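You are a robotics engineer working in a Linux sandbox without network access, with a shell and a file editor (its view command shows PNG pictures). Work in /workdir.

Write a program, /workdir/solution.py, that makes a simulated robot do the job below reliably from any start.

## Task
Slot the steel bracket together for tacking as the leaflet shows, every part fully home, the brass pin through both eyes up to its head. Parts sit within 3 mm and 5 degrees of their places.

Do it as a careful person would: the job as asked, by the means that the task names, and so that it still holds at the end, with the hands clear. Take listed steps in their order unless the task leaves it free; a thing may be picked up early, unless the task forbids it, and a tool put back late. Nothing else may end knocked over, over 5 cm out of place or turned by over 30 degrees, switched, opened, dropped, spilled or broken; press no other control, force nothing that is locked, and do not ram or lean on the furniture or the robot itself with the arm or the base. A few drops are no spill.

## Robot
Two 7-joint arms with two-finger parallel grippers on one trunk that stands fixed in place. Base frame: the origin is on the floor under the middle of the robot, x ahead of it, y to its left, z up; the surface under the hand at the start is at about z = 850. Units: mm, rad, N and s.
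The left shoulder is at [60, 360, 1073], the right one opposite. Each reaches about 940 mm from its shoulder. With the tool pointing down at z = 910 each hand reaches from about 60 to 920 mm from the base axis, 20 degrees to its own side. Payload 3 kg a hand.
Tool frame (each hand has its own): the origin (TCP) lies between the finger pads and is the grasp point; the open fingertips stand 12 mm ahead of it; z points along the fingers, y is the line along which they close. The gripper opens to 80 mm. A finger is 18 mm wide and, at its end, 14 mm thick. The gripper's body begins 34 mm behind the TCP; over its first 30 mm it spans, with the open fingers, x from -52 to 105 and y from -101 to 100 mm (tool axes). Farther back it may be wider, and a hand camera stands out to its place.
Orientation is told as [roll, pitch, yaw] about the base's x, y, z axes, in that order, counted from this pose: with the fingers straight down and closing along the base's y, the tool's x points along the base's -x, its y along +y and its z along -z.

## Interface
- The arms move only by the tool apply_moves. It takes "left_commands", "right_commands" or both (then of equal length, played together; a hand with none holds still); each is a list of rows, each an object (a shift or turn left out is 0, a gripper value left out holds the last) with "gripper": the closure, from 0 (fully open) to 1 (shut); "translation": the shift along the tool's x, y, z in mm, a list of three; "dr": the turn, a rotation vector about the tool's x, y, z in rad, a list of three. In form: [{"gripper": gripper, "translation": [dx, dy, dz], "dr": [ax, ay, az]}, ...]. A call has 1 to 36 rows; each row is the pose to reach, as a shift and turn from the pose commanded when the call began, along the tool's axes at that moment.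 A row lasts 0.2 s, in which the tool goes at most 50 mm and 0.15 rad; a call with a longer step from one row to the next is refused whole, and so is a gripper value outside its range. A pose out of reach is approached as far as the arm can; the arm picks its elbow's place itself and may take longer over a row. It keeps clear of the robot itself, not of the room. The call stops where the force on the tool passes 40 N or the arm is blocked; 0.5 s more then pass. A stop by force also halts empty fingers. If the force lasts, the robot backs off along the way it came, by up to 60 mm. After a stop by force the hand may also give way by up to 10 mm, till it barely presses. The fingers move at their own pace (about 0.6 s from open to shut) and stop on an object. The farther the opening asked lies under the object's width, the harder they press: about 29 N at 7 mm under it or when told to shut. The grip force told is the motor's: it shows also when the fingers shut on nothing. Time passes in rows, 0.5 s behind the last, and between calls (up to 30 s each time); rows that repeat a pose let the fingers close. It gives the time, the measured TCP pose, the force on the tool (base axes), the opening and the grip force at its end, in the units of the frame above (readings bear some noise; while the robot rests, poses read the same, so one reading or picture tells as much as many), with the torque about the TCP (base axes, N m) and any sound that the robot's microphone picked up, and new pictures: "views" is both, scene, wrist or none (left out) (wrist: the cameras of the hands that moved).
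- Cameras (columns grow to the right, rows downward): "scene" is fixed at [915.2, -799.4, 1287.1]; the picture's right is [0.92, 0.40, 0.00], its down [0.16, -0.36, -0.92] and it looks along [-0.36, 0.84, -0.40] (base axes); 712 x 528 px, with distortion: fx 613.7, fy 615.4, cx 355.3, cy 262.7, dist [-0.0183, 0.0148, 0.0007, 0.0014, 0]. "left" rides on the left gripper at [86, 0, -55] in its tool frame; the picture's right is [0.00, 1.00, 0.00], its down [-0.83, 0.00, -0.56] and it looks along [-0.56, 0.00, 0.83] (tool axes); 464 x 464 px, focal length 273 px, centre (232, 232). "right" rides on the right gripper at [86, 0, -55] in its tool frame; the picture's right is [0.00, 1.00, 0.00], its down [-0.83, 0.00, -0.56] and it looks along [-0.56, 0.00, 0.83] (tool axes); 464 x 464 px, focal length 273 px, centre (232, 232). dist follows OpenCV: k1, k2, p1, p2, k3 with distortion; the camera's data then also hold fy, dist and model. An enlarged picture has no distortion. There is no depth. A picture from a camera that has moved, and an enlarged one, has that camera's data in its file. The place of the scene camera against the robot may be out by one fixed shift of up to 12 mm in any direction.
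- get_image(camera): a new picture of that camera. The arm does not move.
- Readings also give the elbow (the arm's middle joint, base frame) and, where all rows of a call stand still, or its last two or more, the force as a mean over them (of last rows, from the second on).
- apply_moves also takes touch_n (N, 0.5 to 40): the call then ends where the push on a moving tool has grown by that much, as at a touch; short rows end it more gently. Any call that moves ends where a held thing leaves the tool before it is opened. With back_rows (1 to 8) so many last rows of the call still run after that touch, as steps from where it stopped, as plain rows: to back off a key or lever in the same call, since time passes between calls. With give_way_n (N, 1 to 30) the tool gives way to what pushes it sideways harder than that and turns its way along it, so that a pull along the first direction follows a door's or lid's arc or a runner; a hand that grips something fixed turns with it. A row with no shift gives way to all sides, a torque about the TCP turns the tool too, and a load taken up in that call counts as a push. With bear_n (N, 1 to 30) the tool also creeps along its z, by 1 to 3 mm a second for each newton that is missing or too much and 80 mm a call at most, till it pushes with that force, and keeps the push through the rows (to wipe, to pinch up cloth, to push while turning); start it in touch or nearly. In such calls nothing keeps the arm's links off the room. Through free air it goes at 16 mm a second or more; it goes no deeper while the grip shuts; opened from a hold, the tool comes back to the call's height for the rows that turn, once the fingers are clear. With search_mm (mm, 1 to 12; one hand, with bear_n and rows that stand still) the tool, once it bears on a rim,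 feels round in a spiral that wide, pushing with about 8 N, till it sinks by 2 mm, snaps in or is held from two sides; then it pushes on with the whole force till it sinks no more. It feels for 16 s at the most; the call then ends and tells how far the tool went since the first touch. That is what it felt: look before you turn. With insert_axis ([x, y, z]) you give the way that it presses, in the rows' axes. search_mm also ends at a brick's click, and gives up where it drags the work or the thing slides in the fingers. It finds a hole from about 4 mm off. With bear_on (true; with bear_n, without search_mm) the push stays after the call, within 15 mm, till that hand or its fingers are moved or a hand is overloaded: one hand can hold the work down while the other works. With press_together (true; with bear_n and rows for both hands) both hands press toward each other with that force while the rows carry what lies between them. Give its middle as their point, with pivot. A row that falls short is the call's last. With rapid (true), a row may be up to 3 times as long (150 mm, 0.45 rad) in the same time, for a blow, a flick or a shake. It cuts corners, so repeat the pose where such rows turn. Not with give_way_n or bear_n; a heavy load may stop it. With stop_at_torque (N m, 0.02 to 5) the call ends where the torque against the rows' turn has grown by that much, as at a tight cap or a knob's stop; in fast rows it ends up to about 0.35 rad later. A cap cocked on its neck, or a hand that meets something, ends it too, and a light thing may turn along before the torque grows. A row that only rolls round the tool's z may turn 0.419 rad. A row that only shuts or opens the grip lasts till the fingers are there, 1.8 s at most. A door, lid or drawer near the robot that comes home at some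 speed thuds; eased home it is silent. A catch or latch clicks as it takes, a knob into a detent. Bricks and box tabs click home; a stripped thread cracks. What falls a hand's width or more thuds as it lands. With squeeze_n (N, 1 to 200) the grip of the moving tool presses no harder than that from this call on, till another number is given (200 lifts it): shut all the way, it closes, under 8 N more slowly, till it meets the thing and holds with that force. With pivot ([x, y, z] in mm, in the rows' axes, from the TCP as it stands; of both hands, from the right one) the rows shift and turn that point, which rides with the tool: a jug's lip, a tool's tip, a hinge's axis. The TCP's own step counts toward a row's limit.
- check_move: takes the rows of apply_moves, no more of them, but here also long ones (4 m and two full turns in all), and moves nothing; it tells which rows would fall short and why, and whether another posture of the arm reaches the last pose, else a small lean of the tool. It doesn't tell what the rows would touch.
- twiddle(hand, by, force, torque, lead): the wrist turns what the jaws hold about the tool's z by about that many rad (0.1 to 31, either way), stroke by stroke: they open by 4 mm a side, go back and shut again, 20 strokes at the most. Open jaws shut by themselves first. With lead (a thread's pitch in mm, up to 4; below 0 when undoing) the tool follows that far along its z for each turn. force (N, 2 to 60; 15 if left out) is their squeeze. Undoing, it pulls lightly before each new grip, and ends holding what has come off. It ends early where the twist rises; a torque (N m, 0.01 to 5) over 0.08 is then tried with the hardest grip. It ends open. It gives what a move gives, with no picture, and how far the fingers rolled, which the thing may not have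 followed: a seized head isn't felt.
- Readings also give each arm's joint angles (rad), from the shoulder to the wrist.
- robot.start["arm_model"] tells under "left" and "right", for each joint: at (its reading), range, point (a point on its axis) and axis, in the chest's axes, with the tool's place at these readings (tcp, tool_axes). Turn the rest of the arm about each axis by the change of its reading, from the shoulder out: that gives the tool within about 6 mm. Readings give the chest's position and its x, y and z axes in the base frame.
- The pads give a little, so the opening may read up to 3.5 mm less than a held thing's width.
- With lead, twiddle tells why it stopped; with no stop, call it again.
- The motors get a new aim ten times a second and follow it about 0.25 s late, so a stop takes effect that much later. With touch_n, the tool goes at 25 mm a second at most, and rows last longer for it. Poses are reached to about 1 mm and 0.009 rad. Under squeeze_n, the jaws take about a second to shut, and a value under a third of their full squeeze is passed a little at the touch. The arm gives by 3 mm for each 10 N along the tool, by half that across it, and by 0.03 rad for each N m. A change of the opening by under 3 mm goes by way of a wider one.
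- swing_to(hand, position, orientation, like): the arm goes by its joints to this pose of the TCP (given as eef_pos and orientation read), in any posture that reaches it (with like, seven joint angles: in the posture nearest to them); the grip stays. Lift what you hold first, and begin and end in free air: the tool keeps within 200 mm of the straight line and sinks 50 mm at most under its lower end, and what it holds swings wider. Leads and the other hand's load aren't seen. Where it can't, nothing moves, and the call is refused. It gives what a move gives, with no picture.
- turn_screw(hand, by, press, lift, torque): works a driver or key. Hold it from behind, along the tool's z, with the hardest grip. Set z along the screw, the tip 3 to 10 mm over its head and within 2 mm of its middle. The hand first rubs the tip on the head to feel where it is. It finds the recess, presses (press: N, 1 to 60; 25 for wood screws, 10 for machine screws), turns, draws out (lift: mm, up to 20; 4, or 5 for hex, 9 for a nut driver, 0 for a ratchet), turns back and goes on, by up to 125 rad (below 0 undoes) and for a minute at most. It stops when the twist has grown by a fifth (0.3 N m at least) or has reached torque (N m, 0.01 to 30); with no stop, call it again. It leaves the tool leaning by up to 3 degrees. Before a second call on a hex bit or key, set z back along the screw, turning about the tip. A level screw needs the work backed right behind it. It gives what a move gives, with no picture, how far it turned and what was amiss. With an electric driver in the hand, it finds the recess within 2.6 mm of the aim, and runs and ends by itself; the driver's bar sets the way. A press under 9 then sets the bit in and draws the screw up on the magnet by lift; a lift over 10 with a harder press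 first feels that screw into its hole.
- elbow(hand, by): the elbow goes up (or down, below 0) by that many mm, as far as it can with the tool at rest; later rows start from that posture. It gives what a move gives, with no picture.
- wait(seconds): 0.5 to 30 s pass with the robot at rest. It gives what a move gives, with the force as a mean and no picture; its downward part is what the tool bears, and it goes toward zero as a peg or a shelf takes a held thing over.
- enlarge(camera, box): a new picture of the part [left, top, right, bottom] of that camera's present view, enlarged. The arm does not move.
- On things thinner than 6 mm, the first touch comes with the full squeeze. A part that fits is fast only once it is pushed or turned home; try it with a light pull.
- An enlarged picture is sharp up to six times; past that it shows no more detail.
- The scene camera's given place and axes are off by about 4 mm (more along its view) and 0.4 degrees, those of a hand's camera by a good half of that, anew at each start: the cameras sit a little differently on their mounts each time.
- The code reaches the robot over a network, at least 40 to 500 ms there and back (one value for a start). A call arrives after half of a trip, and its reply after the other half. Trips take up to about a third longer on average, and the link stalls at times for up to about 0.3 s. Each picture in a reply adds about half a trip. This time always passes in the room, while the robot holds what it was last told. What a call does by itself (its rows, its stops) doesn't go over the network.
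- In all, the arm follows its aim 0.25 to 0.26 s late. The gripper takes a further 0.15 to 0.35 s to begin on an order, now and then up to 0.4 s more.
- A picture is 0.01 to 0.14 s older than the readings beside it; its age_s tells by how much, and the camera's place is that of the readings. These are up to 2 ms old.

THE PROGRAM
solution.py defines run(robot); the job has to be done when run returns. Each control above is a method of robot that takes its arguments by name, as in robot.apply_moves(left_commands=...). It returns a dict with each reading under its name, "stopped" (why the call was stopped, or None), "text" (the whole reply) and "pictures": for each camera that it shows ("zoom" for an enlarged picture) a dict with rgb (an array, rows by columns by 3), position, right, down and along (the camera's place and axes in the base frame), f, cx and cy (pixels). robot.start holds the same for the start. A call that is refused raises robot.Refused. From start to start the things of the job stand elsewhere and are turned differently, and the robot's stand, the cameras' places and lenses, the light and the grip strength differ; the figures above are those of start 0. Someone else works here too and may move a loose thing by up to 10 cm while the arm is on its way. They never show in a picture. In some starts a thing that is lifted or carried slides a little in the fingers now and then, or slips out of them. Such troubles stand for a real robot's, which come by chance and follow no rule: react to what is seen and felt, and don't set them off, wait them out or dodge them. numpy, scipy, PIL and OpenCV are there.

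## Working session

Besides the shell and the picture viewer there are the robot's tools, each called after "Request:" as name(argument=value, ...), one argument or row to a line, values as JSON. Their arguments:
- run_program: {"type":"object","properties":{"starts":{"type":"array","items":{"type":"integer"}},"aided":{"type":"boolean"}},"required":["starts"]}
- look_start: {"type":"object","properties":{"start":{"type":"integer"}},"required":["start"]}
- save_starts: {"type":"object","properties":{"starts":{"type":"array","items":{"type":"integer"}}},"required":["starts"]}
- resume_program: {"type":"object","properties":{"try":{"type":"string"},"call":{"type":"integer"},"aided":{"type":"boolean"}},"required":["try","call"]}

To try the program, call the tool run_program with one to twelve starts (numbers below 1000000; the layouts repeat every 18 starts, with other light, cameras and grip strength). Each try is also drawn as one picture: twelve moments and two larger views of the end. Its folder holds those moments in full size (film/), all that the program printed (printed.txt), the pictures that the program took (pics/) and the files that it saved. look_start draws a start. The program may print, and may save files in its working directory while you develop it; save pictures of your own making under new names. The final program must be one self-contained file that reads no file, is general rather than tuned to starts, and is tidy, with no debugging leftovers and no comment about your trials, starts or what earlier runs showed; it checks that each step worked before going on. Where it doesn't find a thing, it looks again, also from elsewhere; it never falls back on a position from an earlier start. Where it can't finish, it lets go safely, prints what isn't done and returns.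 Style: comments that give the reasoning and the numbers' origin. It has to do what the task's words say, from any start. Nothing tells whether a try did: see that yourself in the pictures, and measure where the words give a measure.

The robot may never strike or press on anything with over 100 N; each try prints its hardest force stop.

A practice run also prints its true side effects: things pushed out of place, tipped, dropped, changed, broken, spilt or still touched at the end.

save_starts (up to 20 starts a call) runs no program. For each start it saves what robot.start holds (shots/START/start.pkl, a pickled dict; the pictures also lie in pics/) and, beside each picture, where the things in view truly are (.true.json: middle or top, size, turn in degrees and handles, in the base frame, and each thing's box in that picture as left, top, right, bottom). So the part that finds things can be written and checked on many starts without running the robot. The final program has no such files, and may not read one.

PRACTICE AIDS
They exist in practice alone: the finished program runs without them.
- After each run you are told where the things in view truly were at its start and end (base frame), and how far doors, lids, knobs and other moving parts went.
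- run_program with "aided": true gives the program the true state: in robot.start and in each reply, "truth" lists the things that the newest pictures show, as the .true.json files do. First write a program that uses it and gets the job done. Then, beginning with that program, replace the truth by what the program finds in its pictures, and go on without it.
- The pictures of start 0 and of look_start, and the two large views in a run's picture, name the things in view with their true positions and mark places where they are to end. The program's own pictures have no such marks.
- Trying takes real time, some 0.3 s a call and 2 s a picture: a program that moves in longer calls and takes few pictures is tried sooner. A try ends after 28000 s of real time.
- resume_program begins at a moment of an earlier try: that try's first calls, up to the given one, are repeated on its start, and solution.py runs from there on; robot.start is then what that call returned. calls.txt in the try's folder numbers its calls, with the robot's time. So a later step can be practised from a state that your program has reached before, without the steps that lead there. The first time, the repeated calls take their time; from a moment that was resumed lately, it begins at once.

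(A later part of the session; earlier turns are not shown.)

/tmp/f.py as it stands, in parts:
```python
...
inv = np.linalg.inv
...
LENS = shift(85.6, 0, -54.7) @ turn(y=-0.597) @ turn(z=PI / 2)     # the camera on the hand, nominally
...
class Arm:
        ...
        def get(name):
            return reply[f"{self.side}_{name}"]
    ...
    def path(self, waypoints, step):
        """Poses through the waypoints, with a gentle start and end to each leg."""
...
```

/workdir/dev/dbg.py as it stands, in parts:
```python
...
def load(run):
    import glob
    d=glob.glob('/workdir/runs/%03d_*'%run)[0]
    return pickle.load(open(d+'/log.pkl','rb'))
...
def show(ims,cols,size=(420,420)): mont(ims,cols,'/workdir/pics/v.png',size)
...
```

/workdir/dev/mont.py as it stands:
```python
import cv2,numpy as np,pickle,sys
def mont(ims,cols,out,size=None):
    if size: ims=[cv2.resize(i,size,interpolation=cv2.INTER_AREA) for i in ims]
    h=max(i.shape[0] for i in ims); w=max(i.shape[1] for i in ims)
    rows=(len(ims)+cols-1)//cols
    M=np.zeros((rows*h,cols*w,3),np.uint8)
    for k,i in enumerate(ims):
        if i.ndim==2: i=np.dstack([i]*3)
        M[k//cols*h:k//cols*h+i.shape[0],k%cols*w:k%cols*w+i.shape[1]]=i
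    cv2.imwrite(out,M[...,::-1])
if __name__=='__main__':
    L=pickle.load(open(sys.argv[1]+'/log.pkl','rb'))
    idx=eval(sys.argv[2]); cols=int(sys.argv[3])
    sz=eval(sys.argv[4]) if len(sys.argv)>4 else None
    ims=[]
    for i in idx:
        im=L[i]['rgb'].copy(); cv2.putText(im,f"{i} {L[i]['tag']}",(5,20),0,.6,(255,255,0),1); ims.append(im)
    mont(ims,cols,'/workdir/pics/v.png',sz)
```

Request:
run_program(
  starts=[150,151,152,153,154,155,156,157,158,159,160,161],
)

```text
start 150: the program ran to its end; ended at 871 s after 369 calls; force stops 1, the hardest at 40 N; side effects: none; picture: runs/032_start150/film.png
truly, at the start (base frame, mm): slotted foot plate middle [792.0, -188.0, 854.0], turned -38.0 degrees; long web middle [505.0, 14.0, 894.0], turned -47.0 degrees; toe gusset middle [591.0, -78.0, 888.0], turned -47.0 degrees; eye lug middle [656.0, -16.0, 888.0], turned -47.0 degrees; bolt boss middle [768.0, -195.0, 869.0], turned 67.0 degrees; long web middle [538.0, 45.0, 894.0], turned -47.0 degrees; toe gusset middle [624.0, -47.0, 888.0], turned -47.0 degrees; eye lug middle [689.0, 15.0, 888.0], turned -47.0 degrees; bolt boss middle [728.0, -76.0, 861.0], turned 59.0 degrees; cross rib middle [571.0, 76.0, 887.0], turned -47.0 degrees; cross rib middle [604.0, 106.0, 887.0], turned -47.0 degrees; cross rib middle [637.0, 137.0, 887.0], turned -47.0 degrees; slotted deck middle [688.0, 185.0, 876.0], turned -47.0 degrees; brass lining pin middle [798.0, 129.0, 872.0], turned 43.0 degrees; plate rack board middle [642.0, 80.0, 862.0], turned -47.0 degrees; bracket leaflet middle [976.0, 156.0, 983.0], turned -45.0 degrees
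truly, at the end (base frame, mm): slotted foot plate middle [482.0, -156.0, 854.0], turned -50.0 degrees; long web middle [468.0, -167.0, 883.0], turned -50.0 degrees; toe gusset middle [525.0, -207.0, 876.0], turned -50.0 degrees; eye lug middle [472.0, -143.0, 934.0], turned 40.0 degrees; bolt boss middle [564.0, -189.0, 861.0], turned 60.0 degrees; long web middle [496.0, -144.0, 883.0], turned -50.0 degrees; toe gusset middle [439.0, -104.0, 876.0], turned 129.0 degrees; eye lug middle [492.0, -168.0, 934.0], turned 40.0 degrees; bolt boss middle [399.0, -122.0, 861.0], turned 49.0 degrees; cross rib middle [454.0, -122.0, 883.0], turned 40.0 degrees; cross rib middle [482.0, -156.0, 883.0], turned 40.0 degrees; cross rib middle [510.0, -189.0, 883.0], turned 40.0 degrees; slotted deck middle [482.0, -156.0, 912.0], turned -50.0 degrees; brass lining pin middle [486.0, -160.0, 940.0], turned 40.0 degrees
truly, parts that move: clamp screw turns from -1440 (shut) to 1440 (open) degrees: -240 at the start, -240 to -240 on the way, -240 at the end; clamp pad slides from -7 (shut) to 7 (open) mm: -1.2 at the start, -1.2 to -1.2 on the way, -1.2 at the end; clamp arm slides from -20 (shut) to 60 (open) mm: 0.5 at the start, 0.5 to 0.5 on the way, 0.5 at the end
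The bracket is together, ready for tacking.

start 151: the program ran to its end; ended at 1033 s after 443 calls; force stops 0; side effects: none; picture: runs/032_start151/film.png
truly, at the start (base frame, mm): slotted foot plate middle [751.0, -70.0, 854.0], turned 47.0 degrees; long web middle [452.0, 29.0, 894.0], turned -47.0 degrees; toe gusset middle [538.0, -63.0, 888.0], turned -47.0 degrees; eye lug middle [603.0, -1.0, 888.0], turned -47.0 degrees; bolt boss middle [748.0, -9.0, 869.0], turned 74.0 degrees; long web middle [484.0, 60.0, 894.0], turned -47.0 degrees; toe gusset middle [571.0, -32.0, 888.0], turned -47.0 degrees; eye lug middle [636.0, 30.0, 888.0], turned -47.0 degrees; bolt boss middle [601.0, -110.0, 861.0], turned -94.0 degrees; cross rib middle [517.0, 91.0, 887.0], turned -47.0 degrees; cross rib middle [550.0, 121.0, 887.0], turned -47.0 degrees; cross rib middle [583.0, 152.0, 887.0], turned -47.0 degrees; slotted deck middle [634.0, 200.0, 876.0], turned -47.0 degrees; brass lining pin middle [744.0, 144.0, 872.0], turned 43.0 degrees; plate rack board middle [588.0, 95.0, 862.0], turned -47.0 degrees
truly, at the end (base frame, mm): slotted foot plate middle [497.0, -231.0, 854.0], turned 12.0 degrees; long web middle [493.0, -214.0, 883.0], turned 12.0 degrees; toe gusset middle [563.0, -217.0, 876.0], turned 12.0 degrees; eye lug middle [481.0, -235.0, 934.0], turned -78.0 degrees; bolt boss middle [430.0, -289.0, 861.0], turned -18.0 degrees; long web middle [501.0, -249.0, 883.0], turned 12.0 degrees; toe gusset middle [431.0, -245.0, 876.0], turned -168.0 degrees; eye lug middle [512.0, -228.0, 934.0], turned -78.0 degrees; bolt boss middle [564.0, -173.0, 861.0], turned -33.0 degrees; cross rib middle [540.0, -222.0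, 883.0], turned -78.0 degrees; cross rib middle [497.0, -231.0, 883.0], turned -78.0 degrees; cross rib middle [454.0, -240.0, 883.0], turned -78.0 degrees; slotted deck middle [497.0, -231.0, 912.0], turned 12.0 degrees; brass lining pin middle [502.0, -230.0, 940.0], turned -79.0 degrees
truly, parts that move: clamp screw turns from -1440 (shut) to 1440 (open) degrees: -240 at the start, -240 to -240 on the way, -240 at the end; clamp pad slides from -7 (shut) to 7 (open) mm: -1.2 at the start, -1.2 to -1.2 on the way, -1.2 at the end; clamp arm slides from -20 (shut) to 60 (open) mm: 0.5 at the start, 0.5 to 0.5 on the way, 0.5 at the end
The bracket is together, ready for tacking.

start 152: the program ran to its end; ended at 570 s after 274 calls; force stops 0; side effects: none; picture: runs/032_start152/film.png
truly, at the start (base frame, mm): slotted foot plate middle [607.0, -323.0, 854.0], turned -124.0 degrees; long web middle [400.0, -110.0, 894.0], turned -45.0 degrees; toe gusset middle [489.0, -199.0, 888.0], turned -45.0 degrees; eye lug middle [552.0, -134.0, 888.0], turned -45.0 degrees; bolt boss middle [587.0, -254.0, 869.0], turned 47.0 degrees; long web middle [431.0, -78.0, 894.0], turned -45.0 degrees; toe gusset middle [520.0, -167.0, 888.0], turned -45.0 degrees; eye lug middle [583.0, -102.0, 888.0], turned -45.0 degrees; bolt boss middle [680.0, -133.0, 861.0], turned -130.0 degrees; cross rib middle [463.0, -46.0, 887.0], turned -45.0 degrees; cross rib middle [495.0, -14.0, 887.0], turned -45.0 degrees; cross rib middle [527.0, 18.0, 887.0], turned -45.0 degrees; slotted deck middle [576.0, 67.0, 876.0], turned -45.0 degrees; brass lining pin middle [688.0, 15.0, 872.0], turned 45.0 degrees; plate rack board middle [534.0, -39.0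, 862.0], turned -45.0 degrees; clamp screw middle [831.0, -442.0, 948.0], turned to -240.0 degrees (shut -1440.0, open 1440.0)
truly, at the end (base frame, mm): slotted foot plate middle [605.0, -325.0, 854.0], turned -125.0 degrees; long web middle [590.0, -315.0, 883.0], turned -125.0 degrees; toe gusset middle [567.0, -380.0, 876.0], turned -125.0 degrees; eye lug middle [614.0, -312.0, 934.0], turned -35.0 degrees; bolt boss middle [615.0, -237.0, 861.0], turned 26.0 degrees; long web middle [620.0, -335.0, 883.0], turned -125.0 degrees; toe gusset middle [643.0, -270.0, 876.0], turned 55.0 degrees; eye lug middle [596.0, -338.0, 934.0], turned -35.0 degrees; bolt boss middle [595.0, -413.0, 861.0], turned -130.0 degrees; cross rib middle [605.0, -325.0, 883.0], turned -35.0 degrees; cross rib middle [630.0, -289.0, 883.0], turned -35.0 degrees; cross rib middle [580.0, -361.0, 883.0], turned -35.0 degrees; slotted deck middle [605.0, -325.0, 912.0], turned -125.0 degrees; brass lining pin middle [608.0, -320.0, 940.0], turned 146.0 degrees
truly, parts that move: clamp screw turns from -1440 (shut) to 1440 (open) degrees: -240 at the start, -240 to -240 on the way, -240 at the end; clamp pad slides from -7 (shut) to 7 (open) mm: -1.2 at the start, -1.2 to -1.2 on the way, -1.2 at the end; clamp arm slides from -20 (shut) to 60 (open) mm: 0.5 at the start, 0.5 to 0.5 on the way, 0.5 at the end
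The bracket is together, ready for tacking.

start 153: the program ran to its end; ended at 1146 s after 441 calls; force stops 0; side effects: none; picture: runs/032_start153/film.png
truly, at the start (base frame, mm): slotted foot plate middle [800.0, -143.0, 854.0], turned -9.0 degrees; long web middle [449.0, -46.0, 894.0], turned -44.0 degrees; toe gusset middle [540.0, -133.0, 888.0], turned -44.0 degrees; eye lug middle [602.0, -68.0, 888.0], turned -44.0 degrees; bolt boss middle [744.0, -233.0, 862.0], turned -7.0 degrees; long web middle [481.0, -13.0, 894.0], turned -44.0 degrees; toe gusset middle [571.0, -101.0, 888.0], turned -44.0 degrees; eye lug middle [633.0, -35.0, 888.0], turned -44.0 degrees; bolt boss middle [816.0, -89.0, 869.0], turned 86.0 degrees; cross rib middle [512.0, 19.0, 887.0], turned -44.0 degrees; cross rib middle [543.0, 51.0, 887.0], turned -44.0 degrees; cross rib middle [575.0, 84.0, 887.0], turned -44.0 degrees; slotted deck middle [623.0, 134.0, 876.0], turned -44.0 degrees; brass lining pin middle [736.0, 83.0, 872.0], turned 46.0 degrees; plate rack board middle [583.0, 27.0, 862.0], turned -44.0 degrees
truly, at the end (base frame, mm): slotted foot plate middle [658.0, -251.0, 854.0], turned 35.0 degrees; long web middle [648.0, -236.0, 883.0], turned 35.0 degrees; toe gusset middle [603.0, -289.0, 876.0], turned -145.0 degrees; eye lug middle [645.0, -261.0, 934.0], turned -55.0 degrees; bolt boss middle [698.0, -172.0, 861.0], turned 22.0 degrees; long web middle [669.0, -266.0, 883.0], turned 35.0 degrees; toe gusset middle [713.0, -212.0, 876.0], turned 35.0 degrees; eye lug middle [671.0, -242.0, 934.0], turned -55.0 degrees; bolt boss middle [619.0, -330.0, 861.0], turned 152.0 degrees; cross rib middle [694.0,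 -226.0, 883.0], turned -55.0 degrees; cross rib middle [622.0, -276.0, 883.0], turned -55.0 degrees; cross rib middle [659.0, -251.0, 883.0], turned -55.0 degrees; slotted deck middle [658.0, -251.0, 912.0], turned 35.0 degrees; brass lining pin middle [663.0, -248.0, 940.0], turned 127.0 degrees
truly, parts that move: clamp screw turns from -1440 (shut) to 1440 (open) degrees: -240 at the start, -240 to -240 on the way, -240 at the end; clamp pad slides from -7 (shut) to 7 (open) mm: -1.2 at the start, -1.2 to -1.2 on the way, -1.2 at the end; clamp arm slides from -20 (shut) to 60 (open) mm: 0.5 at the start, 0.5 to 0.6 on the way, 0.6 at the end
The bracket is together, ready for tacking.

start 154: the program ran to its end; ended at 663 s after 294 calls; force stops 0; side effects: none; picture: runs/032_start154/film.png
truly, at the start (base frame, mm): slotted foot plate middle [804.0, -104.0, 854.0], turned 138.0 degrees; long web middle [422.0, -81.0, 894.0], turned -43.0 degrees; toe gusset middle [515.0, -166.0, 888.0], turned -43.0 degrees; eye lug middle [575.0, -100.0, 888.0], turned -43.0 degrees; bolt boss middle [775.0, -35.0, 869.0], turned 157.0 degrees; long web middle [453.0, -48.0, 894.0], turned -43.0 degrees; toe gusset middle [545.0, -133.0, 888.0], turned -43.0 degrees; eye lug middle [606.0, -67.0, 888.0], turned -43.0 degrees; bolt boss middle [658.0, 175.0, 861.0], turned -148.0 degrees; cross rib middle [483.0, -15.0, 887.0], turned -43.0 degrees; cross rib middle [514.0, 18.0, 887.0], turned -43.0 degrees; cross rib middle [545.0, 51.0, 887.0], turned -43.0 degrees; slotted deck middle [592.0, 102.0, 876.0], turned -43.0 degrees; brass lining pin middle [706.0, 54.0, 872.0], turned 47.0 degrees; plate rack board middle [554.0, -5.0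, 862.0], turned -43.0 degrees; bracket leaflet middle [905.0, 85.0, 983.0], turned -45.0 degrees
truly, at the end (base frame, mm): slotted foot plate middle [706.0, -216.0, 854.0], turned 138.0 degrees; long web middle [718.0, -203.0, 883.0], turned -42.0 degrees; toe gusset middle [656.0, -171.0, 876.0], turned 138.0 degrees; eye lug middle [694.0, -206.0, 934.0], turned -132.0 degrees; bolt boss middle [620.0, -195.0, 861.0], turned -140.0 degrees; long web middle [694.0, -230.0, 883.0], turned -42.0 degrees; toe gusset middle [756.0, -261.0, 876.0], turned -42.0 degrees; eye lug middle [718.0, -227.0, 934.0], turned -132.0 degrees; bolt boss middle [792.0, -238.0, 861.0], turned -40.0 degrees; cross rib middle [706.0, -216.0, 883.0], turned -132.0 degrees; cross rib middle [674.0, -187.0, 883.0], turned -132.0 degrees; cross rib middle [738.0, -246.0, 883.0], turned -132.0 degrees; slotted deck middle [706.0, -217.0, 912.0], turned -42.0 degrees; brass lining pin middle [711.0, -221.0, 940.0], turned -141.0 degrees
truly, parts that move: clamp screw turns from -1440 (shut) to 1440 (open) degrees: -240 at the start, -240 to -240 on the way, -240 at the end; clamp pad slides from -7 (shut) to 7 (open) mm: -1.2 at the start, -1.2 to -1.2 on the way, -1.2 at the end; clamp arm slides from -20 (shut) to 60 (open) mm: 0.5 at the start, 0.5 to 0.5 on the way, 0.5 at the end
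The bracket is together, ready for tacking.

start 155: the program ran to its end; ended at 870 s after 361 calls; force stops 0; side effects: none; picture: runs/032_start155/film.png
truly, at the start (base frame, mm): slotted foot plate middle [846.0, -83.0, 854.0], turned 79.0 degrees; long web middle [541.0, 32.0, 894.0], turned -45.0 degrees; toe gusset middle [630.0, -57.0, 888.0], turned -45.0 degrees; eye lug middle [693.0, 7.0, 888.0], turned -45.0 degrees; bolt boss middle [827.0, -217.0, 861.0], turned 169.0 degrees; long web middle [573.0, 64.0, 894.0], turned -45.0 degrees; toe gusset middle [662.0, -25.0, 888.0], turned -45.0 degrees; eye lug middle [725.0, 39.0, 888.0], turned -45.0 degrees; bolt boss middle [849.0, -100.0, 869.0], turned -148.0 degrees; cross rib middle [605.0, 96.0, 887.0], turned -45.0 degrees; cross rib middle [636.0, 127.0, 887.0], turned -45.0 degrees; cross rib middle [668.0, 159.0, 887.0], turned -45.0 degrees; slotted deck middle [718.0, 209.0, 876.0], turned -45.0 degrees; brass lining pin middle [830.0, 156.0, 872.0], turned 45.0 degrees; clamp screw middle [972.0, -300.0, 948.0], turned to -240.0 degrees (shut -1440.0, open 1440.0); plate rack board middle [675.0, 103.0, 862.0], turned -45.0 degrees
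truly, at the end (base frame, mm): slotted foot plate middle [535.0, -170.0, 854.0], turned 38.0 degrees; long web middle [524.0, -155.0, 883.0], turned 38.0 degrees; toe gusset middle [481.0, -211.0, 876.0], turned -142.0 degrees; eye lug middle [547.0, -160.0, 934.0], turned -52.0 degrees; bolt boss middle [570.0, -88.0, 861.0], turned -141.0 degrees; long web middle [546.0, -184.0, 883.0], turned 38.0 degrees; toe gusset middle [588.0, -128.0, 876.0], turned 38.0 degrees; eye lug middle [522.0, -180.0, 934.0], turned -52.0 degrees; bolt boss middle [499.0, -251.0, 861.0], turned 175.0 degrees; cross rib middle [500.0, -197.0, 883.0], turned -52.0 degrees; cross rib middle [569.0, -143.0, 883.0], turned -52.0 degrees; cross rib middle [535.0, -170.0, 883.0], turned -52.0 degrees; slotted deck middle [535.0, -170.0, 912.0], turned 38.0 degrees; brass lining pin middle [539.0, -166.0, 940.0], turned 128.0 degrees
truly, parts that move: clamp screw turns from -1440 (shut) to 1440 (open) degrees: -240 at the start, -240 to -240 on the way, -240 at the end; clamp pad slides from -7 (shut) to 7 (open) mm: -1.2 at the start, -1.2 to -1.2 on the way, -1.2 at the end; clamp arm slides from -20 (shut) to 60 (open) mm: 0.5 at the start, 0.5 to 0.6 on the way, 0.6 at the end
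The bracket is together, ready for tacking.

start 156: the program ran to its end; ended at 598 s after 287 calls; force stops 0; side effects: none; picture: runs/032_start156/film.png
truly, at the start (base frame, mm): slotted foot plate middle [709.0, -337.0, 854.0], turned -154.0 degrees; long web middle [438.0, -127.0, 894.0], turned -46.0 degrees; toe gusset middle [526.0, -218.0, 888.0], turned -46.0 degrees; eye lug middle [590.0, -155.0, 888.0], turned -46.0 degrees; bolt boss middle [721.0, -66.0, 873.0], turned 58.0 degrees; long web middle [471.0, -96.0, 894.0], turned -46.0 degrees; toe gusset middle [558.0, -187.0, 888.0], turned -46.0 degrees; eye lug middle [622.0, -124.0, 888.0], turned -46.0 degrees; bolt boss middle [775.0, -262.0, 869.0], turned 111.0 degrees; cross rib middle [503.0, -65.0, 887.0], turned -46.0 degrees; cross rib middle [536.0, -34.0, 887.0], turned -46.0 degrees; cross rib middle [568.0, -2.0, 887.0], turned -46.0 degrees; slotted deck middle [618.0, 46.0, 876.0], turned -46.0 degrees; brass lining pin middle [729.0, -8.0, 872.0], turned 44.0 degrees; plate rack board middle [574.0, -59.0, 862.0], turned -46.0 degrees; bracket leaflet middle [905.0, 14.0, 983.0], turned -45.0 degrees
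truly, at the end (base frame, mm): slotted foot plate middle [690.0, -302.0, 854.0], turned -152.0 degrees; long web middle [698.0, -317.0, 883.0], turned 28.0 degrees; toe gusset middle [630.0, -333.0, 876.0], turned -152.0 degrees; eye lug middle [676.0, -309.0, 934.0], turned -62.0 degrees; bolt boss middle [739.0, -228.0, 861.0], turned -4.0 degrees; long web middle [682.0, -286.0, 883.0], turned 28.0 degrees; toe gusset middle [749.0, -270.0, 876.0], turned 28.0 degrees; eye lug middle [704.0, -294.0, 934.0], turned -62.0 degrees; bolt boss middle [640.0, -374.0, 861.0], turned 127.0 degrees; cross rib middle [729.0, -281.0, 883.0], turned -62.0 degrees; cross rib middle [651.0, -322.0, 883.0], turned -62.0 degrees; cross rib middle [690.0, -301.0, 883.0], turned -62.0 degrees; slotted deck middle [690.0, -302.0, 912.0], turned 28.0 degrees; brass lining pin middle [695.0, -299.0, 940.0], turned -64.0 degrees
truly, parts that move: clamp screw turns from -1440 (shut) to 1440 (open) degrees: -240 at the start, -240 to -240 on the way, -240 at the end; clamp arm slides from -20 (shut) to 60 (open) mm: 0.5 at the start, 0.5 to 0.6 on the way, 0.6 at the end; clamp pad slides from -7 (shut) to 7 (open) mm: -1.2 at the start, -1.2 to -1.2 on the way, -1.2 at the end
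The bracket is together, ready for tacking.

start 157: the program ran to its end; ended at 842 s after 343 calls; force stops 0; side effects: none; picture: runs/032_start157/film.png
truly, at the start (base frame, mm): slotted foot plate middle [865.0, -83.0, 854.0], turned -129.0 degrees; long web middle [502.0, -8.0, 894.0], turned -43.0 degrees; toe gusset middle [595.0, -94.0, 888.0], turned -43.0 degrees; eye lug middle [655.0, -27.0, 888.0], turned -43.0 degrees; bolt boss middle [694.0, -165.0, 861.0], turned 62.0 degrees; long web middle [533.0, 25.0, 894.0], turned -43.0 degrees; toe gusset middle [625.0, -61.0, 888.0], turned -43.0 degrees; eye lug middle [686.0, 6.0, 888.0], turned -43.0 degrees; bolt boss middle [881.0, 29.0, 869.0], turned 109.0 degrees; cross rib middle [563.0, 58.0, 887.0], turned -43.0 degrees; cross rib middle [594.0, 91.0, 887.0], turned -43.0 degrees; cross rib middle [624.0, 124.0, 887.0], turned -43.0 degrees; slotted deck middle [672.0, 175.0, 876.0], turned -43.0 degrees; brass lining pin middle [786.0, 127.0, 872.0], turned 47.0 degrees; plate rack board middle [634.0, 68.0, 862.0], turned -43.0 degrees
truly, at the end (base frame, mm): slotted foot plate middle [504.0, -226.0, 854.0], turned 163.0 degrees; long web middle [510.0, -209.0, 883.0], turned -17.0 degrees; toe gusset middle [568.0, -246.0, 876.0], turned -17.0 degrees; eye lug middle [520.0, -231.0, 934.0], turned -107.0 degrees; bolt boss middle [591.0, -209.0, 861.0], turned 102.0 degrees; long web middle [499.0, -243.0, 883.0], turned -17.0 degrees; toe gusset middle [440.0, -207.0, 876.0], turned 163.0 degrees; eye lug middle [489.0, -221.0, 934.0], turned -107.0 degrees; bolt boss middle [418.0, -244.0, 861.0], turned 168.0 degrees; cross rib middle [504.0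, -226.0, 883.0], turned -107.0 degrees; cross rib middle [462.0, -213.0, 883.0], turned -107.0 degrees; cross rib middle [546.0, -239.0, 883.0], turned -107.0 degrees; slotted deck middle [505.0, -226.0, 912.0], turned -17.0 degrees; brass lining pin middle [510.0, -228.0, 940.0], turned 73.0 degrees
truly, parts that move: clamp screw turns from -1440 (shut) to 1440 (open) degrees: -240 at the start, -240 to -240 on the way, -240 at the end; clamp pad slides from -7 (shut) to 7 (open) mm: -1.2 at the start, -1.2 to -1.2 on the way, -1.2 at the end; clamp arm slides from -20 (shut) to 60 (open) mm: 0.5 at the start, 0.5 to 0.5 on the way, 0.5 at the end
The bracket is together, ready for tacking.

start 158: the program ran to its end; ended at 1578 s after 527 calls; force stops 0; side effects: none; picture: runs/032_start158/film.png
truly, at the start (base frame, mm): slotted foot plate middle [739.0, -78.0, 854.0], turned -141.0 degrees; long web middle [433.0, 9.0, 894.0], turned -45.0 degrees; toe gusset middle [522.0, -79.0, 888.0], turned -45.0 degrees; eye lug middle [585.0, -15.0, 888.0], turned -45.0 degrees; bolt boss middle [719.0, -245.0, 861.0], turned 81.0 degrees; long web middle [465.0, 41.0, 894.0], turned -45.0 degrees; toe gusset middle [554.0, -47.0, 888.0], turned -45.0 degrees; eye lug middle [617.0, 17.0, 888.0], turned -45.0 degrees; bolt boss middle [698.0, -172.0, 869.0], turned -78.0 degrees; cross rib middle [496.0, 73.0, 887.0], turned -45.0 degrees; cross rib middle [528.0, 105.0, 887.0], turned -45.0 degrees; cross rib middle [560.0, 137.0, 887.0], turned -45.0 degrees; slotted deck middle [609.0, 187.0, 876.0], turned -45.0 degrees; brass lining pin middle [721.0, 134.0, 872.0], turned 45.0 degrees; plate rack board middle [567.0, 81.0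, 862.0], turned -45.0 degrees; clamp screw middle [866.0, -336.0, 948.0], turned to -240.0 degrees (shut -1440.0, open 1440.0)
truly, at the end (base frame, mm): slotted foot plate middle [469.0, -224.0, 854.0], turned -172.0 degrees; long web middle [467.0, -206.0, 883.0], turned 8.0 degrees; toe gusset middle [536.0, -215.0, 876.0], turned 7.0 degrees; eye lug middle [485.0, -222.0, 934.0], turned -83.0 degrees; bolt boss middle [397.0, -276.0, 861.0], turned 134.0 degrees; long web middle [472.0, -242.0, 883.0], turned 8.0 degrees; toe gusset middle [403.0, -233.0, 876.0], turned -172.0 degrees; eye lug middle [454.0, -226.0, 934.0], turned -83.0 degrees; bolt boss middle [541.0, -173.0, 861.0], turned -56.0 degrees; cross rib middle [513.0, -218.0, 883.0], turned -82.0 degrees; cross rib middle [426.0, -230.0, 883.0], turned -82.0 degrees; cross rib middle [469.0, -224.0, 883.0], turned -82.0 degrees; slotted deck middle [470.0, -224.0, 912.0], turned 7.0 degrees; brass lining pin middle [464.0, -225.0, 940.0], turned 97.0 degrees
truly, parts that move: clamp screw turns from -1440 (shut) to 1440 (open) degrees: -240 at the start, -240 to -240 on the way, -240 at the end; clamp pad slides from -7 (shut) to 7 (open) mm: -1.2 at the start, -1.2 to -1.2 on the way, -1.2 at the end; clamp arm slides from -20 (shut) to 60 (open) mm: 0.5 at the start, 0.5 to 0.5 on the way, 0.5 at the end
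The bracket is together, ready for tacking.

start 159: the program ran to its end; ended at 770 s after 333 calls; force stops 0; side effects: none; picture: runs/032_start159/film.png
truly, at the start (base frame, mm): slotted foot plate middle [817.0, -142.0, 854.0], turned -36.0 degrees; long web middle [400.0, -39.0, 894.0], turned -45.0 degrees; toe gusset middle [489.0, -128.0, 888.0], turned -45.0 degrees; eye lug middle [552.0, -64.0, 888.0], turned -45.0 degrees; bolt boss middle [585.0, -221.0, 861.0], turned -132.0 degrees; long web middle [431.0, -7.0, 894.0], turned -45.0 degrees; toe gusset middle [520.0, -96.0, 888.0], turned -45.0 degrees; eye lug middle [583.0, -32.0, 888.0], turned -45.0 degrees; bolt boss middle [759.0, 11.0, 861.0], turned -80.0 degrees; cross rib middle [463.0, 25.0, 887.0], turned -45.0 degrees; cross rib middle [495.0, 57.0, 887.0], turned -45.0 degrees; cross rib middle [527.0, 88.0, 887.0], turned -45.0 degrees; slotted deck middle [576.0, 138.0, 876.0], turned -45.0 degrees; brass lining pin middle [688.0, 85.0, 872.0], turned 45.0 degrees; plate rack board middle [534.0, 32.0, 862.0], turned -45.0 degrees; bracket leaflet middle [886.0, 118.0, 983.0], turned -38.0 degrees
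truly, at the end (base frame, mm): slotted foot plate middle [672.0, -219.0, 854.0], turned 34.0 degrees; long web middle [662.0, -204.0, 883.0], turned 34.0 degrees; toe gusset middle [616.0, -257.0, 876.0], turned -146.0 degrees; eye lug middle [658.0, -228.0, 934.0], turned -56.0 degrees; bolt boss middle [631.0, -298.0, 861.0], turned -118.0 degrees; long web middle [682.0, -234.0, 883.0], turned 34.0 degrees; eye lug middle [685.0, -210.0, 934.0], turned -56.0 degrees; bolt boss middle [714.0, -141.0, 861.0], turned 135.0 degrees; cross rib middle [635.0, -244.0, 883.0], turned -56.0 degrees; cross rib middle [672.0, -219.0, 883.0], turned -56.0 degrees; cross rib middle [708.0, -195.0, 883.0], turned -56.0 degrees; slotted deck middle [672.0, -219.0, 912.0], turned 34.0 degrees; brass lining pin middle [676.0, -216.0, 940.0], turned -56.0 degrees
truly, parts that move: clamp screw turns from -1440 (shut) to 1440 (open) degrees: -240 at the start, -240 to -240 on the way, -240 at the end; clamp pad slides from -7 (shut) to 7 (open) mm: -1.2 at the start, -1.2 to -1.2 on the way, -1.2 at the end; clamp arm slides from -20 (shut) to 60 (open) mm: 0.5 at the start, 0.5 to 0.6 on the way, 0.6 at the end
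The bracket is together, ready for tacking.

start 160: the program ran to its end; ended at 746 s after 311 calls; force stops 0; side effects: none; picture: runs/032_start160/film.png
truly, at the start (base frame, mm): slotted foot plate middle [721.0, -232.0, 854.0], turned -94.0 degrees; long web middle [435.0, -74.0, 894.0], turned -45.0 degrees; toe gusset middle [524.0, -163.0, 888.0], turned -45.0 degrees; eye lug middle [587.0, -99.0, 888.0], turned -45.0 degrees; bolt boss middle [370.0, -88.0, 862.0], turned -45.0 degrees; long web middle [467.0, -42.0, 894.0], turned -45.0 degrees; toe gusset middle [556.0, -131.0, 888.0], turned -45.0 degrees; eye lug middle [619.0, -67.0, 888.0], turned -45.0 degrees; bolt boss middle [698.0, -176.0, 869.0], turned 111.0 degrees; cross rib middle [499.0, -11.0, 887.0], turned -45.0 degrees; cross rib middle [530.0, 21.0, 887.0], turned -45.0 degrees; cross rib middle [562.0, 53.0, 887.0], turned -45.0 degrees; slotted deck middle [612.0, 103.0, 876.0], turned -45.0 degrees; brass lining pin middle [724.0, 50.0, 872.0], turned 45.0 degrees; plate rack board middle [569.0, -3.0, 862.0], turned -45.0 degrees; bracket leaflet middle [905.0, 85.0, 983.0], turned -45.0 degrees
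truly, at the end (base frame, mm): slotted foot plate middle [677.0, -244.0, 854.0], turned -126.0 degrees; long web middle [662.0, -233.0, 883.0], turned -126.0 degrees; toe gusset middle [637.0, -298.0, 876.0], turned -126.0 degrees; eye lug middle [686.0, -231.0, 934.0], turned -36.0 degrees; bolt boss middle [689.0, -156.0, 861.0], turned -7.0 degrees; long web middle [691.0, -254.0, 883.0], turned -126.0 degrees; toe gusset middle [716.0, -189.0, 876.0], turned 54.0 degrees; eye lug middle [667.0, -257.0, 934.0], turned -36.0 degrees; bolt boss middle [664.0, -331.0, 861.0], turned 89.0 degrees; cross rib middle [651.0, -279.0, 883.0], turned -36.0 degrees; cross rib middle [677.0, -244.0, 883.0], turned -36.0 degrees; cross rib middle [703.0, -208.0, 883.0], turned -36.0 degrees; slotted deck middle [676.0, -244.0, 912.0], turned -126.0 degrees; brass lining pin middle [680.0, -239.0, 940.0], turned 145.0 degrees
truly, parts that move: clamp screw turns from -1440 (shut) to 1440 (open) degrees: -240 at the start, -240 to -240 on the way, -240 at the end; clamp pad slides from -7 (shut) to 7 (open) mm: -1.2 at the start, -1.2 to -1.2 on the way, -1.2 at the end; clamp arm slides from -20 (shut) to 60 (open) mm: 0.5 at the start, 0.5 to 0.6 on the way, 0.6 at the end
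The bracket is together, ready for tacking.

start 161: the program ran to its end; ended at 835 s after 328 calls; force stops 1, the hardest at 40 N; side effects: none; picture: runs/032_start161/film.png
truly, at the start (base frame, mm): slotted foot plate middle [814.0, 102.0, 854.0], turned 64.0 degrees; long web middle [504.0, -108.0, 894.0], turned 0.0 degrees; toe gusset middle [630.0, -108.0, 888.0], turned 0.0 degrees; eye lug middle [629.0, -18.0, 888.0], turned 0.0 degrees; bolt boss middle [718.0, 226.0, 861.0], turned -88.0 degrees; long web middle [504.0, -63.0, 894.0], turned 0.0 degrees; toe gusset middle [630.0, -63.0, 888.0], turned 0.0 degrees; eye lug middle [629.0, 27.0, 888.0], turned 0.0 degrees; bolt boss middle [686.0, -77.0, 861.0], turned 51.0 degrees; cross rib middle [504.0, -18.0, 887.0], turned 0.0 degrees; cross rib middle [504.0, 27.0, 887.0], turned 0.0 degrees; cross rib middle [504.0, 72.0, 887.0], turned 0.0 degrees; slotted deck middle [504.0, 142.0, 876.0], turned 0.0 degrees; brass lining pin middle [621.0, 184.0, 872.0], turned 90.0 degrees; bracket leaflet middle [730.0, 350.0, 983.0], turned 0.0 degrees; plate rack board middle [549.0, 37.0, 862.0], turned 0.0 degrees
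truly, at the end (base frame, mm): slotted foot plate middle [688.0, -253.0, 854.0], turned 49.0 degrees; long web middle [702.0, -265.0, 883.0], turned 49.0 degrees; toe gusset middle [644.0, -304.0, 876.0], turned -131.0 degrees; eye lug middle [677.0, -265.0, 934.0], turned -41.0 degrees; bolt boss middle [708.0, -167.0, 861.0], turned 80.0 degrees; long web middle [675.0, -242.0, 883.0], turned 49.0 degrees; toe gusset middle [732.0, -203.0, 876.0], turned 49.0 degrees; eye lug middle [698.0, -241.0, 934.0], turned -41.0 degrees; bolt boss middle [669.0, -340.0, 861.0], turned 131.0 degrees; cross rib middle [688.0, -253.0, 883.0], turned -41.0 degrees; cross rib middle [717.0, -220.0, 883.0], turned -41.0 degrees; cross rib middle [660.0, -287.0, 883.0], turned -41.0 degrees; slotted deck middle [688.0, -253.0, 912.0], turned 49.0 degrees; brass lining pin middle [692.0, -249.0, 940.0], turned 139.0 degrees; teaching monitor middle [315.0, 627.0, 1219.0], turned to 0.0 degrees (shut -8.0, open 3.0); bracket leaflet middle [730.0, 350.0, 983.0], turned 0.0 degrees
truly, parts that move: teaching monitor turns from -8 (shut) to 3 (open) degrees: 0 at the start, 0 to 0 on the way, 0 at the end; clamp screw turns from -1440 (shut) to 1440 (open) degrees: -240 at the start, -240 to -240 on the way, -240 at the end; clamp pad slides from -7 (shut) to 7 (open) mm: -1.2 at the start, -1.2 to -1.2 on the way, -1.2 at the end
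The bracket is together, ready for tacking.
```

```bash
cd /workdir; ls runs/032_start150 runs/032_start150/film | head -30; ls runs/032_start150/pics | wc -l; grep -v "apply_moves$\|get_image$\|enlarge$" runs/032_start1{50,61,58,51,53}/calls.txt | cut -c1-220 | head -20; cat /tmp/g2; cat /tmp/tb2.txt
```

```text
runs/032_start150:
calls.txt
film
film.png
pics
printed.txt
solution.py

runs/032_start150/film:
00_0s.png
01_33s.png
02_81s.png
03_108s.png
04_144s.png
05_186s.png
06_275s.png
07_345s.png
08_433s.png
09_543s.png
10_770s.png
11_871s.png
296
runs/032_start153/calls.txt:348 934.9 s swing_to
68
130 boss z10 t0 bttiiiiiiiib LOOP 73s
131 boss z18 t0 btti ok 5s
132 boss z20 t90 bib ok 19s
133 boss z10 t0 bb ok 15s
134 pin z34 t90 i ok 0s
135 pin z22 t90 i ok 19s
136 pin z10 t90 i ok 0s
137 pin z34 t90 i ok 0s
138 boss z10 t0 btttiiiiiiiib LOOP 55s
139 boss z18 t0 bttti ok 5s
140 boss z18 t0 bib ok 13s
141 boss z18 t0 Dbb ok 31s
142 pin z22 t90 i ok 0s
143 pin z22 t90 i ok 13s
144 pin z76 t90 i ok 0s
145 pin z10 t90 i ok 8s
146 boss z18 t0 bi ok 6s
147 boss z12 t90 b ok 2s
148 pin z22 t90 i ok 6s
149 pin z22 t90 i ok 6s
150 pin z116 t90 i ok 0s
151 pin z34 t90 i ok 0s
152 boss z10 t0 bttti ok 4s
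153 boss z10 t0 btttiiiiiiiib ok 13s
154 boss z12 t90 ib ok 5s
155 boss z18 t0 bi ok 4s
156 pin z22 t90 i ok 7s
157 pin z22 t90 Di ok 34s
158 pin z10 t90 Di ok 25s
159 pin z30 t90 i ok 1s
160 boss z10 t0 iiiiiiiii ok 9s
161 boss z20 t90 bib ok 19s
162 boss z10 t0 i ok 2s
163 pin z30 t90 i ok 0s
164 pin z22 t90 i ok 0s
165 pin z76 t90 i ok 0s
166 pin z18 t90 i ok 7s
167 boss z10 t0 bti ok 2s
168 boss z12 t90 iDb ok 14s
169 boss z24 t90 bb ok 15s
170 boss z10 t0 bb ok 42s
171 pin z22 t90 i ok 16s
172 pin z22 t90 Di ok 21s
173 pin z22 t90 i ok 9s
174 pin z34 t90 i ok 0s
175 boss z10 t0 bti ok 2s
176 boss z10 t0 ibb ok 30s
177 boss z68 t0 bb ok 11s
178 pin z26 t90 i ok 0s
179 pin z22 t90 i ok 8s
180 pin z34 t90 i ok 1s
181 pin z22 t90 i ok 11s
182 boss z12 t90 bbttti ok 12s
183 boss z12 t90 iiiiiibttttii LOOP 37s
184 boss z20 t90 bib ok 14s
185 boss z12 t90 bb ok 9s
186 pin z22 t90 i ok 0s
187 pin z34 t90 i ok 0s
188 pin z64 t90 i ok 11s
189 pin z10 t90 i ok 0s
190 boss z10 t0 bti ok 2s
191 boss z78 t90 bi ok 7s
192 boss z10 t0 i ok 5s
193 boss z22 t0 bb ok 34s
194 pin z22 t90 Di ok 20s
195 pin z22 t90 i ok 1s
196 pin z22 t90 i ok 11s
197 pin z22 t90 i ok 15s
```

View /workdir/runs/032_start159/film.png

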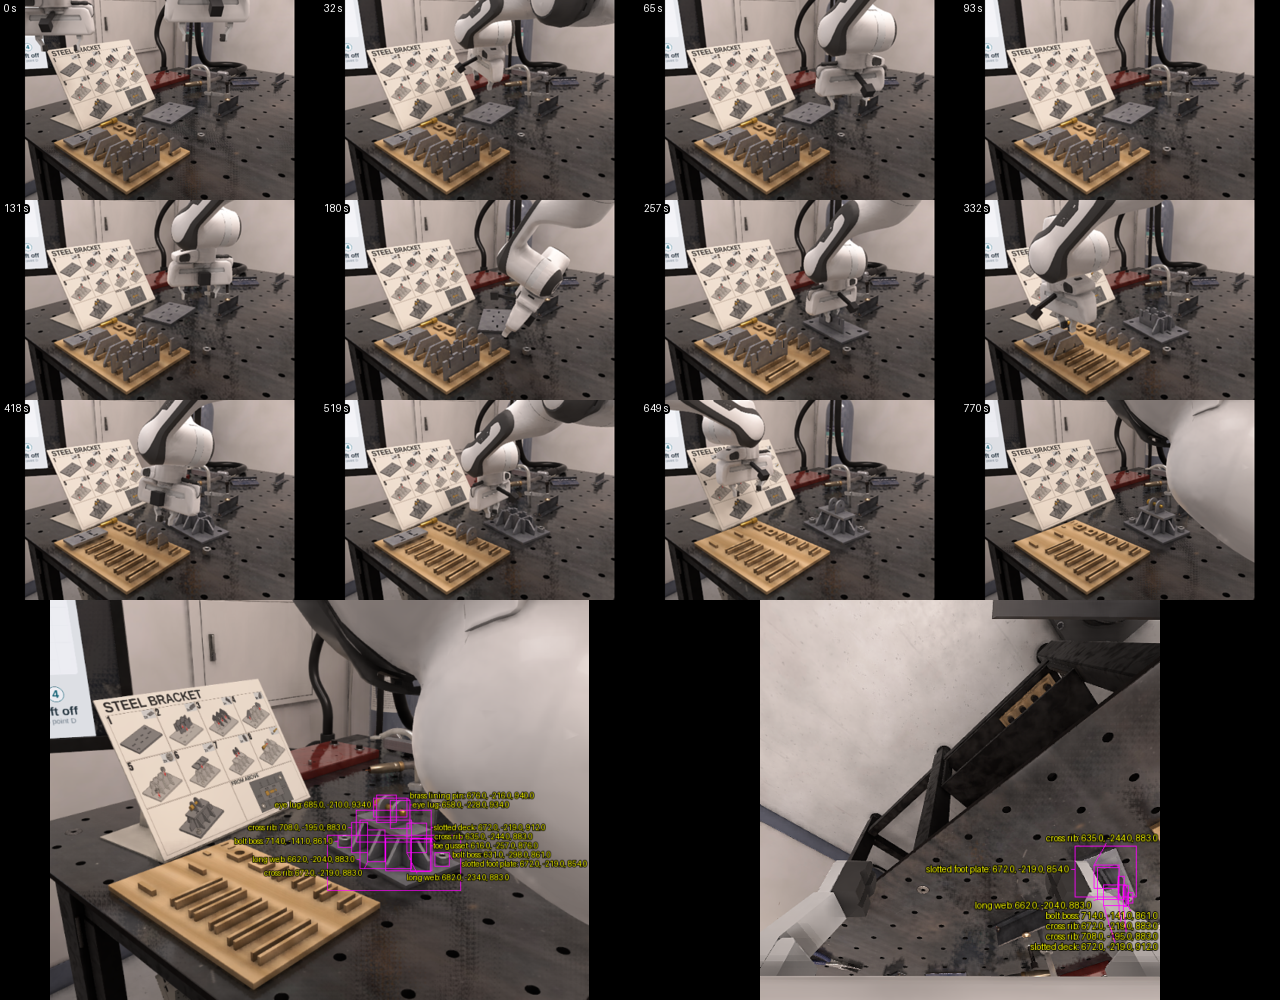

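```bash
cd /workdir/dev; ls ../runs/032_start159/pics | tail -8; cat ../runs/032_start159/pics/$(ls ../runs/032_start159/pics | grep json | tail -1) | tr -d ' \n' | cut -c1-500; echo; cat sheet.py; cat > q1.py <<'E'
from dbg import *
import json,os
ims=[cv2.imread(f)[...,::-1] for f in sorted(glob.glob('/workdir/runs/032_start159/pics/*.png'))[-4:]]
show(ims,4,(330,330))
for s in range(150,162):
    fs=sorted(glob.glob(f'/workdir/runs/032_start{s}/pics/*.json')); out=[]
    for f in fs:
        d=json.load(open(f)); p=d.get('position') or d.get('camera',{}).get('position')
        if '_left' in f and p[2]>1180 and p[1]>0: out.append(os.path.basename(f)[:3])
    print(s,len(fs),'left high views',out)
E
python3 q1.py
```

```text
367_zoom.json
367_zoom.png
369_zoom.json
369_zoom.png
372_zoom.json
372_zoom.png
376_zoom.json
376_zoom.png
{"position":[604.4,-454.3,1083.6],"right":[-0.9879,-0.0394,-0.1497],"down":[-0.1184,0.8148,0.5675],"along":[0.0996,0.5784,-0.8097],"f":724.4,"cx":243.9,"cy":230.7,"age_s":0.024}

import sys,glob,cv2,numpy as np,json,os
from PIL import Image
d=sys.argv[1]; a,b,st=map(int,sys.argv[2:5]); sz=int(sys.argv[5]) if len(sys.argv)>5 else 160
fs=[f for f in sorted(glob.glob(f'/workdir/runs/{d}/pics/*.png')) if a<=int(os.path.basename(f).split('_')[0])<=b][::st]
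cols=1600//sz; rows=(len(fs)+cols-1)//cols; out=np.zeros((rows*sz,cols*sz,3),np.uint8)
for k,f in enumerate(fs):
    im=cv2.resize(cv2.imread(f),(sz,sz),interpolation=cv2.INTER_AREA); cv2.putText(im,os.path.basename(f)[:5],(2,12),0,.45,(0,255,255)); out[k//cols*sz:][:sz,k%cols*sz:][:,:sz]=im
cv2.imwrite('/workdir/pics/v.png',out); print(len(fs))
150 148 left high views ['004', '086']
151 171 left high views ['000', '004', '236', '314', '432']
152 118 left high views ['000', '003']
153 170 left high views ['000', '004', '129', '154', '243']
154 126 left high views ['004']
155 145 left high views ['000', '004', '241']
156 121 left high views ['000', '003']
157 135 left high views ['004']
158 196 left high views ['000', '004', '122', '288', '415', '447', '473']
159 137 left high views ['000', '004', '049']
160 128 left high views ['000', '004']
161 136 left high views ['000', '004', '313']
```

View /workdir/pics/v.png

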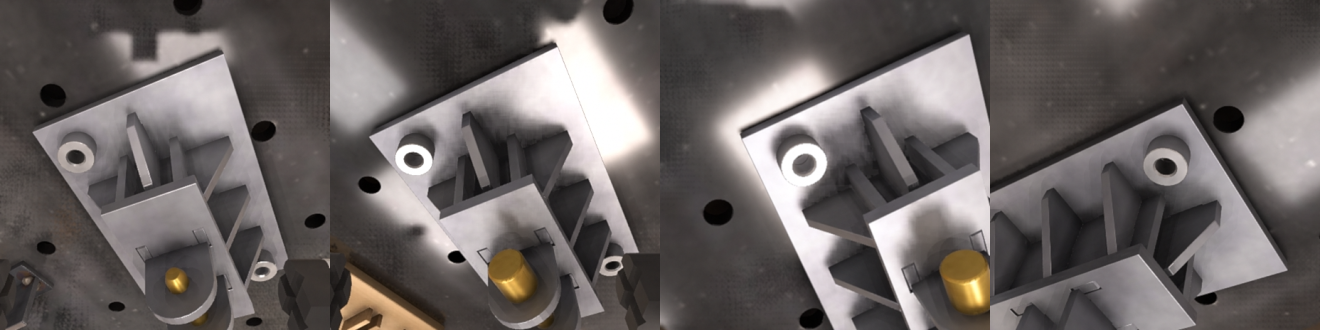

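```bash
cd /workdir/dev; cat > q2.py <<'E'
from dbg import *
import json,os
ims=[]
for s,a,b in eval(sys.argv[1]):
    for f in sorted(glob.glob(f'/workdir/runs/{s}/pics/*.png')):
        n=int(os.path.basename(f)[:3])
        if a<=n<=b:
            d=json.load(open(f[:-3]+'json')); C=np.eye(4); C[:3]=np.c_[d['right'],d['down'],d['along'],d['position']]; T=C@inv(LENS)
            if len(sys.argv)<3: print(s[-3:],os.path.basename(f)[:-4],T[:3,3].round(),T[:3,2].round(2),T[:3,0].round(2))
            im=cv2.imread(f)[...,::-1].copy(); cv2.putText(im,s[-3:]+':%d'%n,(4,28),0,1,(255,255,0),2); ims.append(im)
show(ims,7,(225,225))
E
python3 q2.py "[('032_start150',62,92),('032_start161',290,319)]"; sed -n 55,80p ../runs/032_start150/calls.txt | tr '\n' ';' | sed 's/apply_moves/M/g'; echo; sed -n 250,282p ../runs/032_start161/calls.txt | tr '\n' ';'| sed 's/apply_moves/M/g'
```

```text
150 063_zoom [ 532. -400.  892.] [-0.  0. -1.] [ 0.5  -0.86 -0.  ]
150 068_zoom [ 531. -402.  960.] [-0.  0. -1.] [ 0.5  -0.86 -0.  ]
150 070_right [ 841. -126.  959.] [ 0.18  0.23 -0.95] [-0.59 -0.75 -0.3 ]
150 076_right [ 718. -223.  957.] [ 0.18  0.23 -0.95] [-0.59 -0.75 -0.3 ]
150 078_zoom [ 591. -370.  959.] [-0.  0. -1.] [ 0.5  -0.87 -0.01]
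150 086_left [ 652.  135. 1161.] [-0.13  0.05 -0.99] [-0.93  0.35  0.14]
150 090_right [ 512.  -34. 1174.] [-0.24 -0.17 -0.96] [-0.78 -0.56  0.29]
150 092_right [ 562. -308. 1174.] [-0.29 -0.03 -0.96] [-0.95 -0.1   0.29]
161 294_right [ 699. -241. 1022.] [ 0. -0. -1.] [ 0.75 -0.66  0.  ]
161 295_zoom [ 699. -241. 1022.] [ 0. -0. -1.] [ 0.75 -0.66  0.  ]
161 298_right [ 701. -241.  967.] [ 0. -0. -1.] [ 0.75 -0.66  0.  ]
161 299_zoom [ 701. -241.  968.] [ 0. -0. -1.] [ 0.75 -0.66  0.  ]
161 303_right [ 700. -241. 1001.] [-0.01  0.   -1.  ] [ 0.76 -0.66 -0.01]
161 304_zoom [ 700. -241. 1001.] [-0.01  0.   -1.  ] [ 0.76 -0.66 -0.01]
161 306_zoom [647. 185. 993.] [ 0.17  0.   -0.99] [-0.99 -0.   -0.17]
161 313_left [ 651.  136. 1161.] [-0.14  0.06 -0.99] [-0.92  0.35  0.15]
161 316_right [ 514.  -34. 1175.] [-0.24 -0.17 -0.95] [-0.78 -0.56  0.3 ]
161 318_right [ 565. -307. 1175.] [-0.29 -0.03 -0.96] [-0.95 -0.1   0.29]
55 151.0 s M;56 153.7 s M;57 153.9 s get_image;58 160.0 s M;59 160.2 s enlarge;60 165.2 s M;61 166.7 s M;62 168.0 s M;63 173.9 s M;64 177.4 s M;65 177.6 s get_image;66 181.0 s M;67 185.6 s M;68 185.8 s get_image;69 188.8 s M;70 189.0 s get_image;71 191.6 s M;72 191.8 s get_image;73 205.5 s M;74 205.7 s enlarge;75 213.1 s M;76 213.3 s enlarge;77 217.3 s M;78 217.5 s enlarge;79 226.5 s M;80 226.7 s enlarge;
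250 594.8 s M;251 597.9 s M;252 598.2 s get_image;253 598.8 s enlarge;254 603.4 s M;255 603.8 s get_image;256 604.3 s enlarge;257 608.3 s M;258 609.7 s M;259 612.4 s M;260 612.7 s get_image;261 613.6 s enlarge;262 619.4 s M;263 619.8 s enlarge;264 626.3 s M;265 627.9 s M;266 629.4 s M;267 636.0 s M;268 639.6 s M;269 640.0 s get_image;270 643.6 s M;271 648.2 s M;272 648.6 s get_image;273 651.8 s M;274 652.1 s get_image;275 654.9 s M;276 655.3 s get_image;277 667.8 s M;278 668.1 s enlarge;279 675.8 s M;280 676.1 s enlarge;281 681.6 s M;282 681.9 s enlarge;
```

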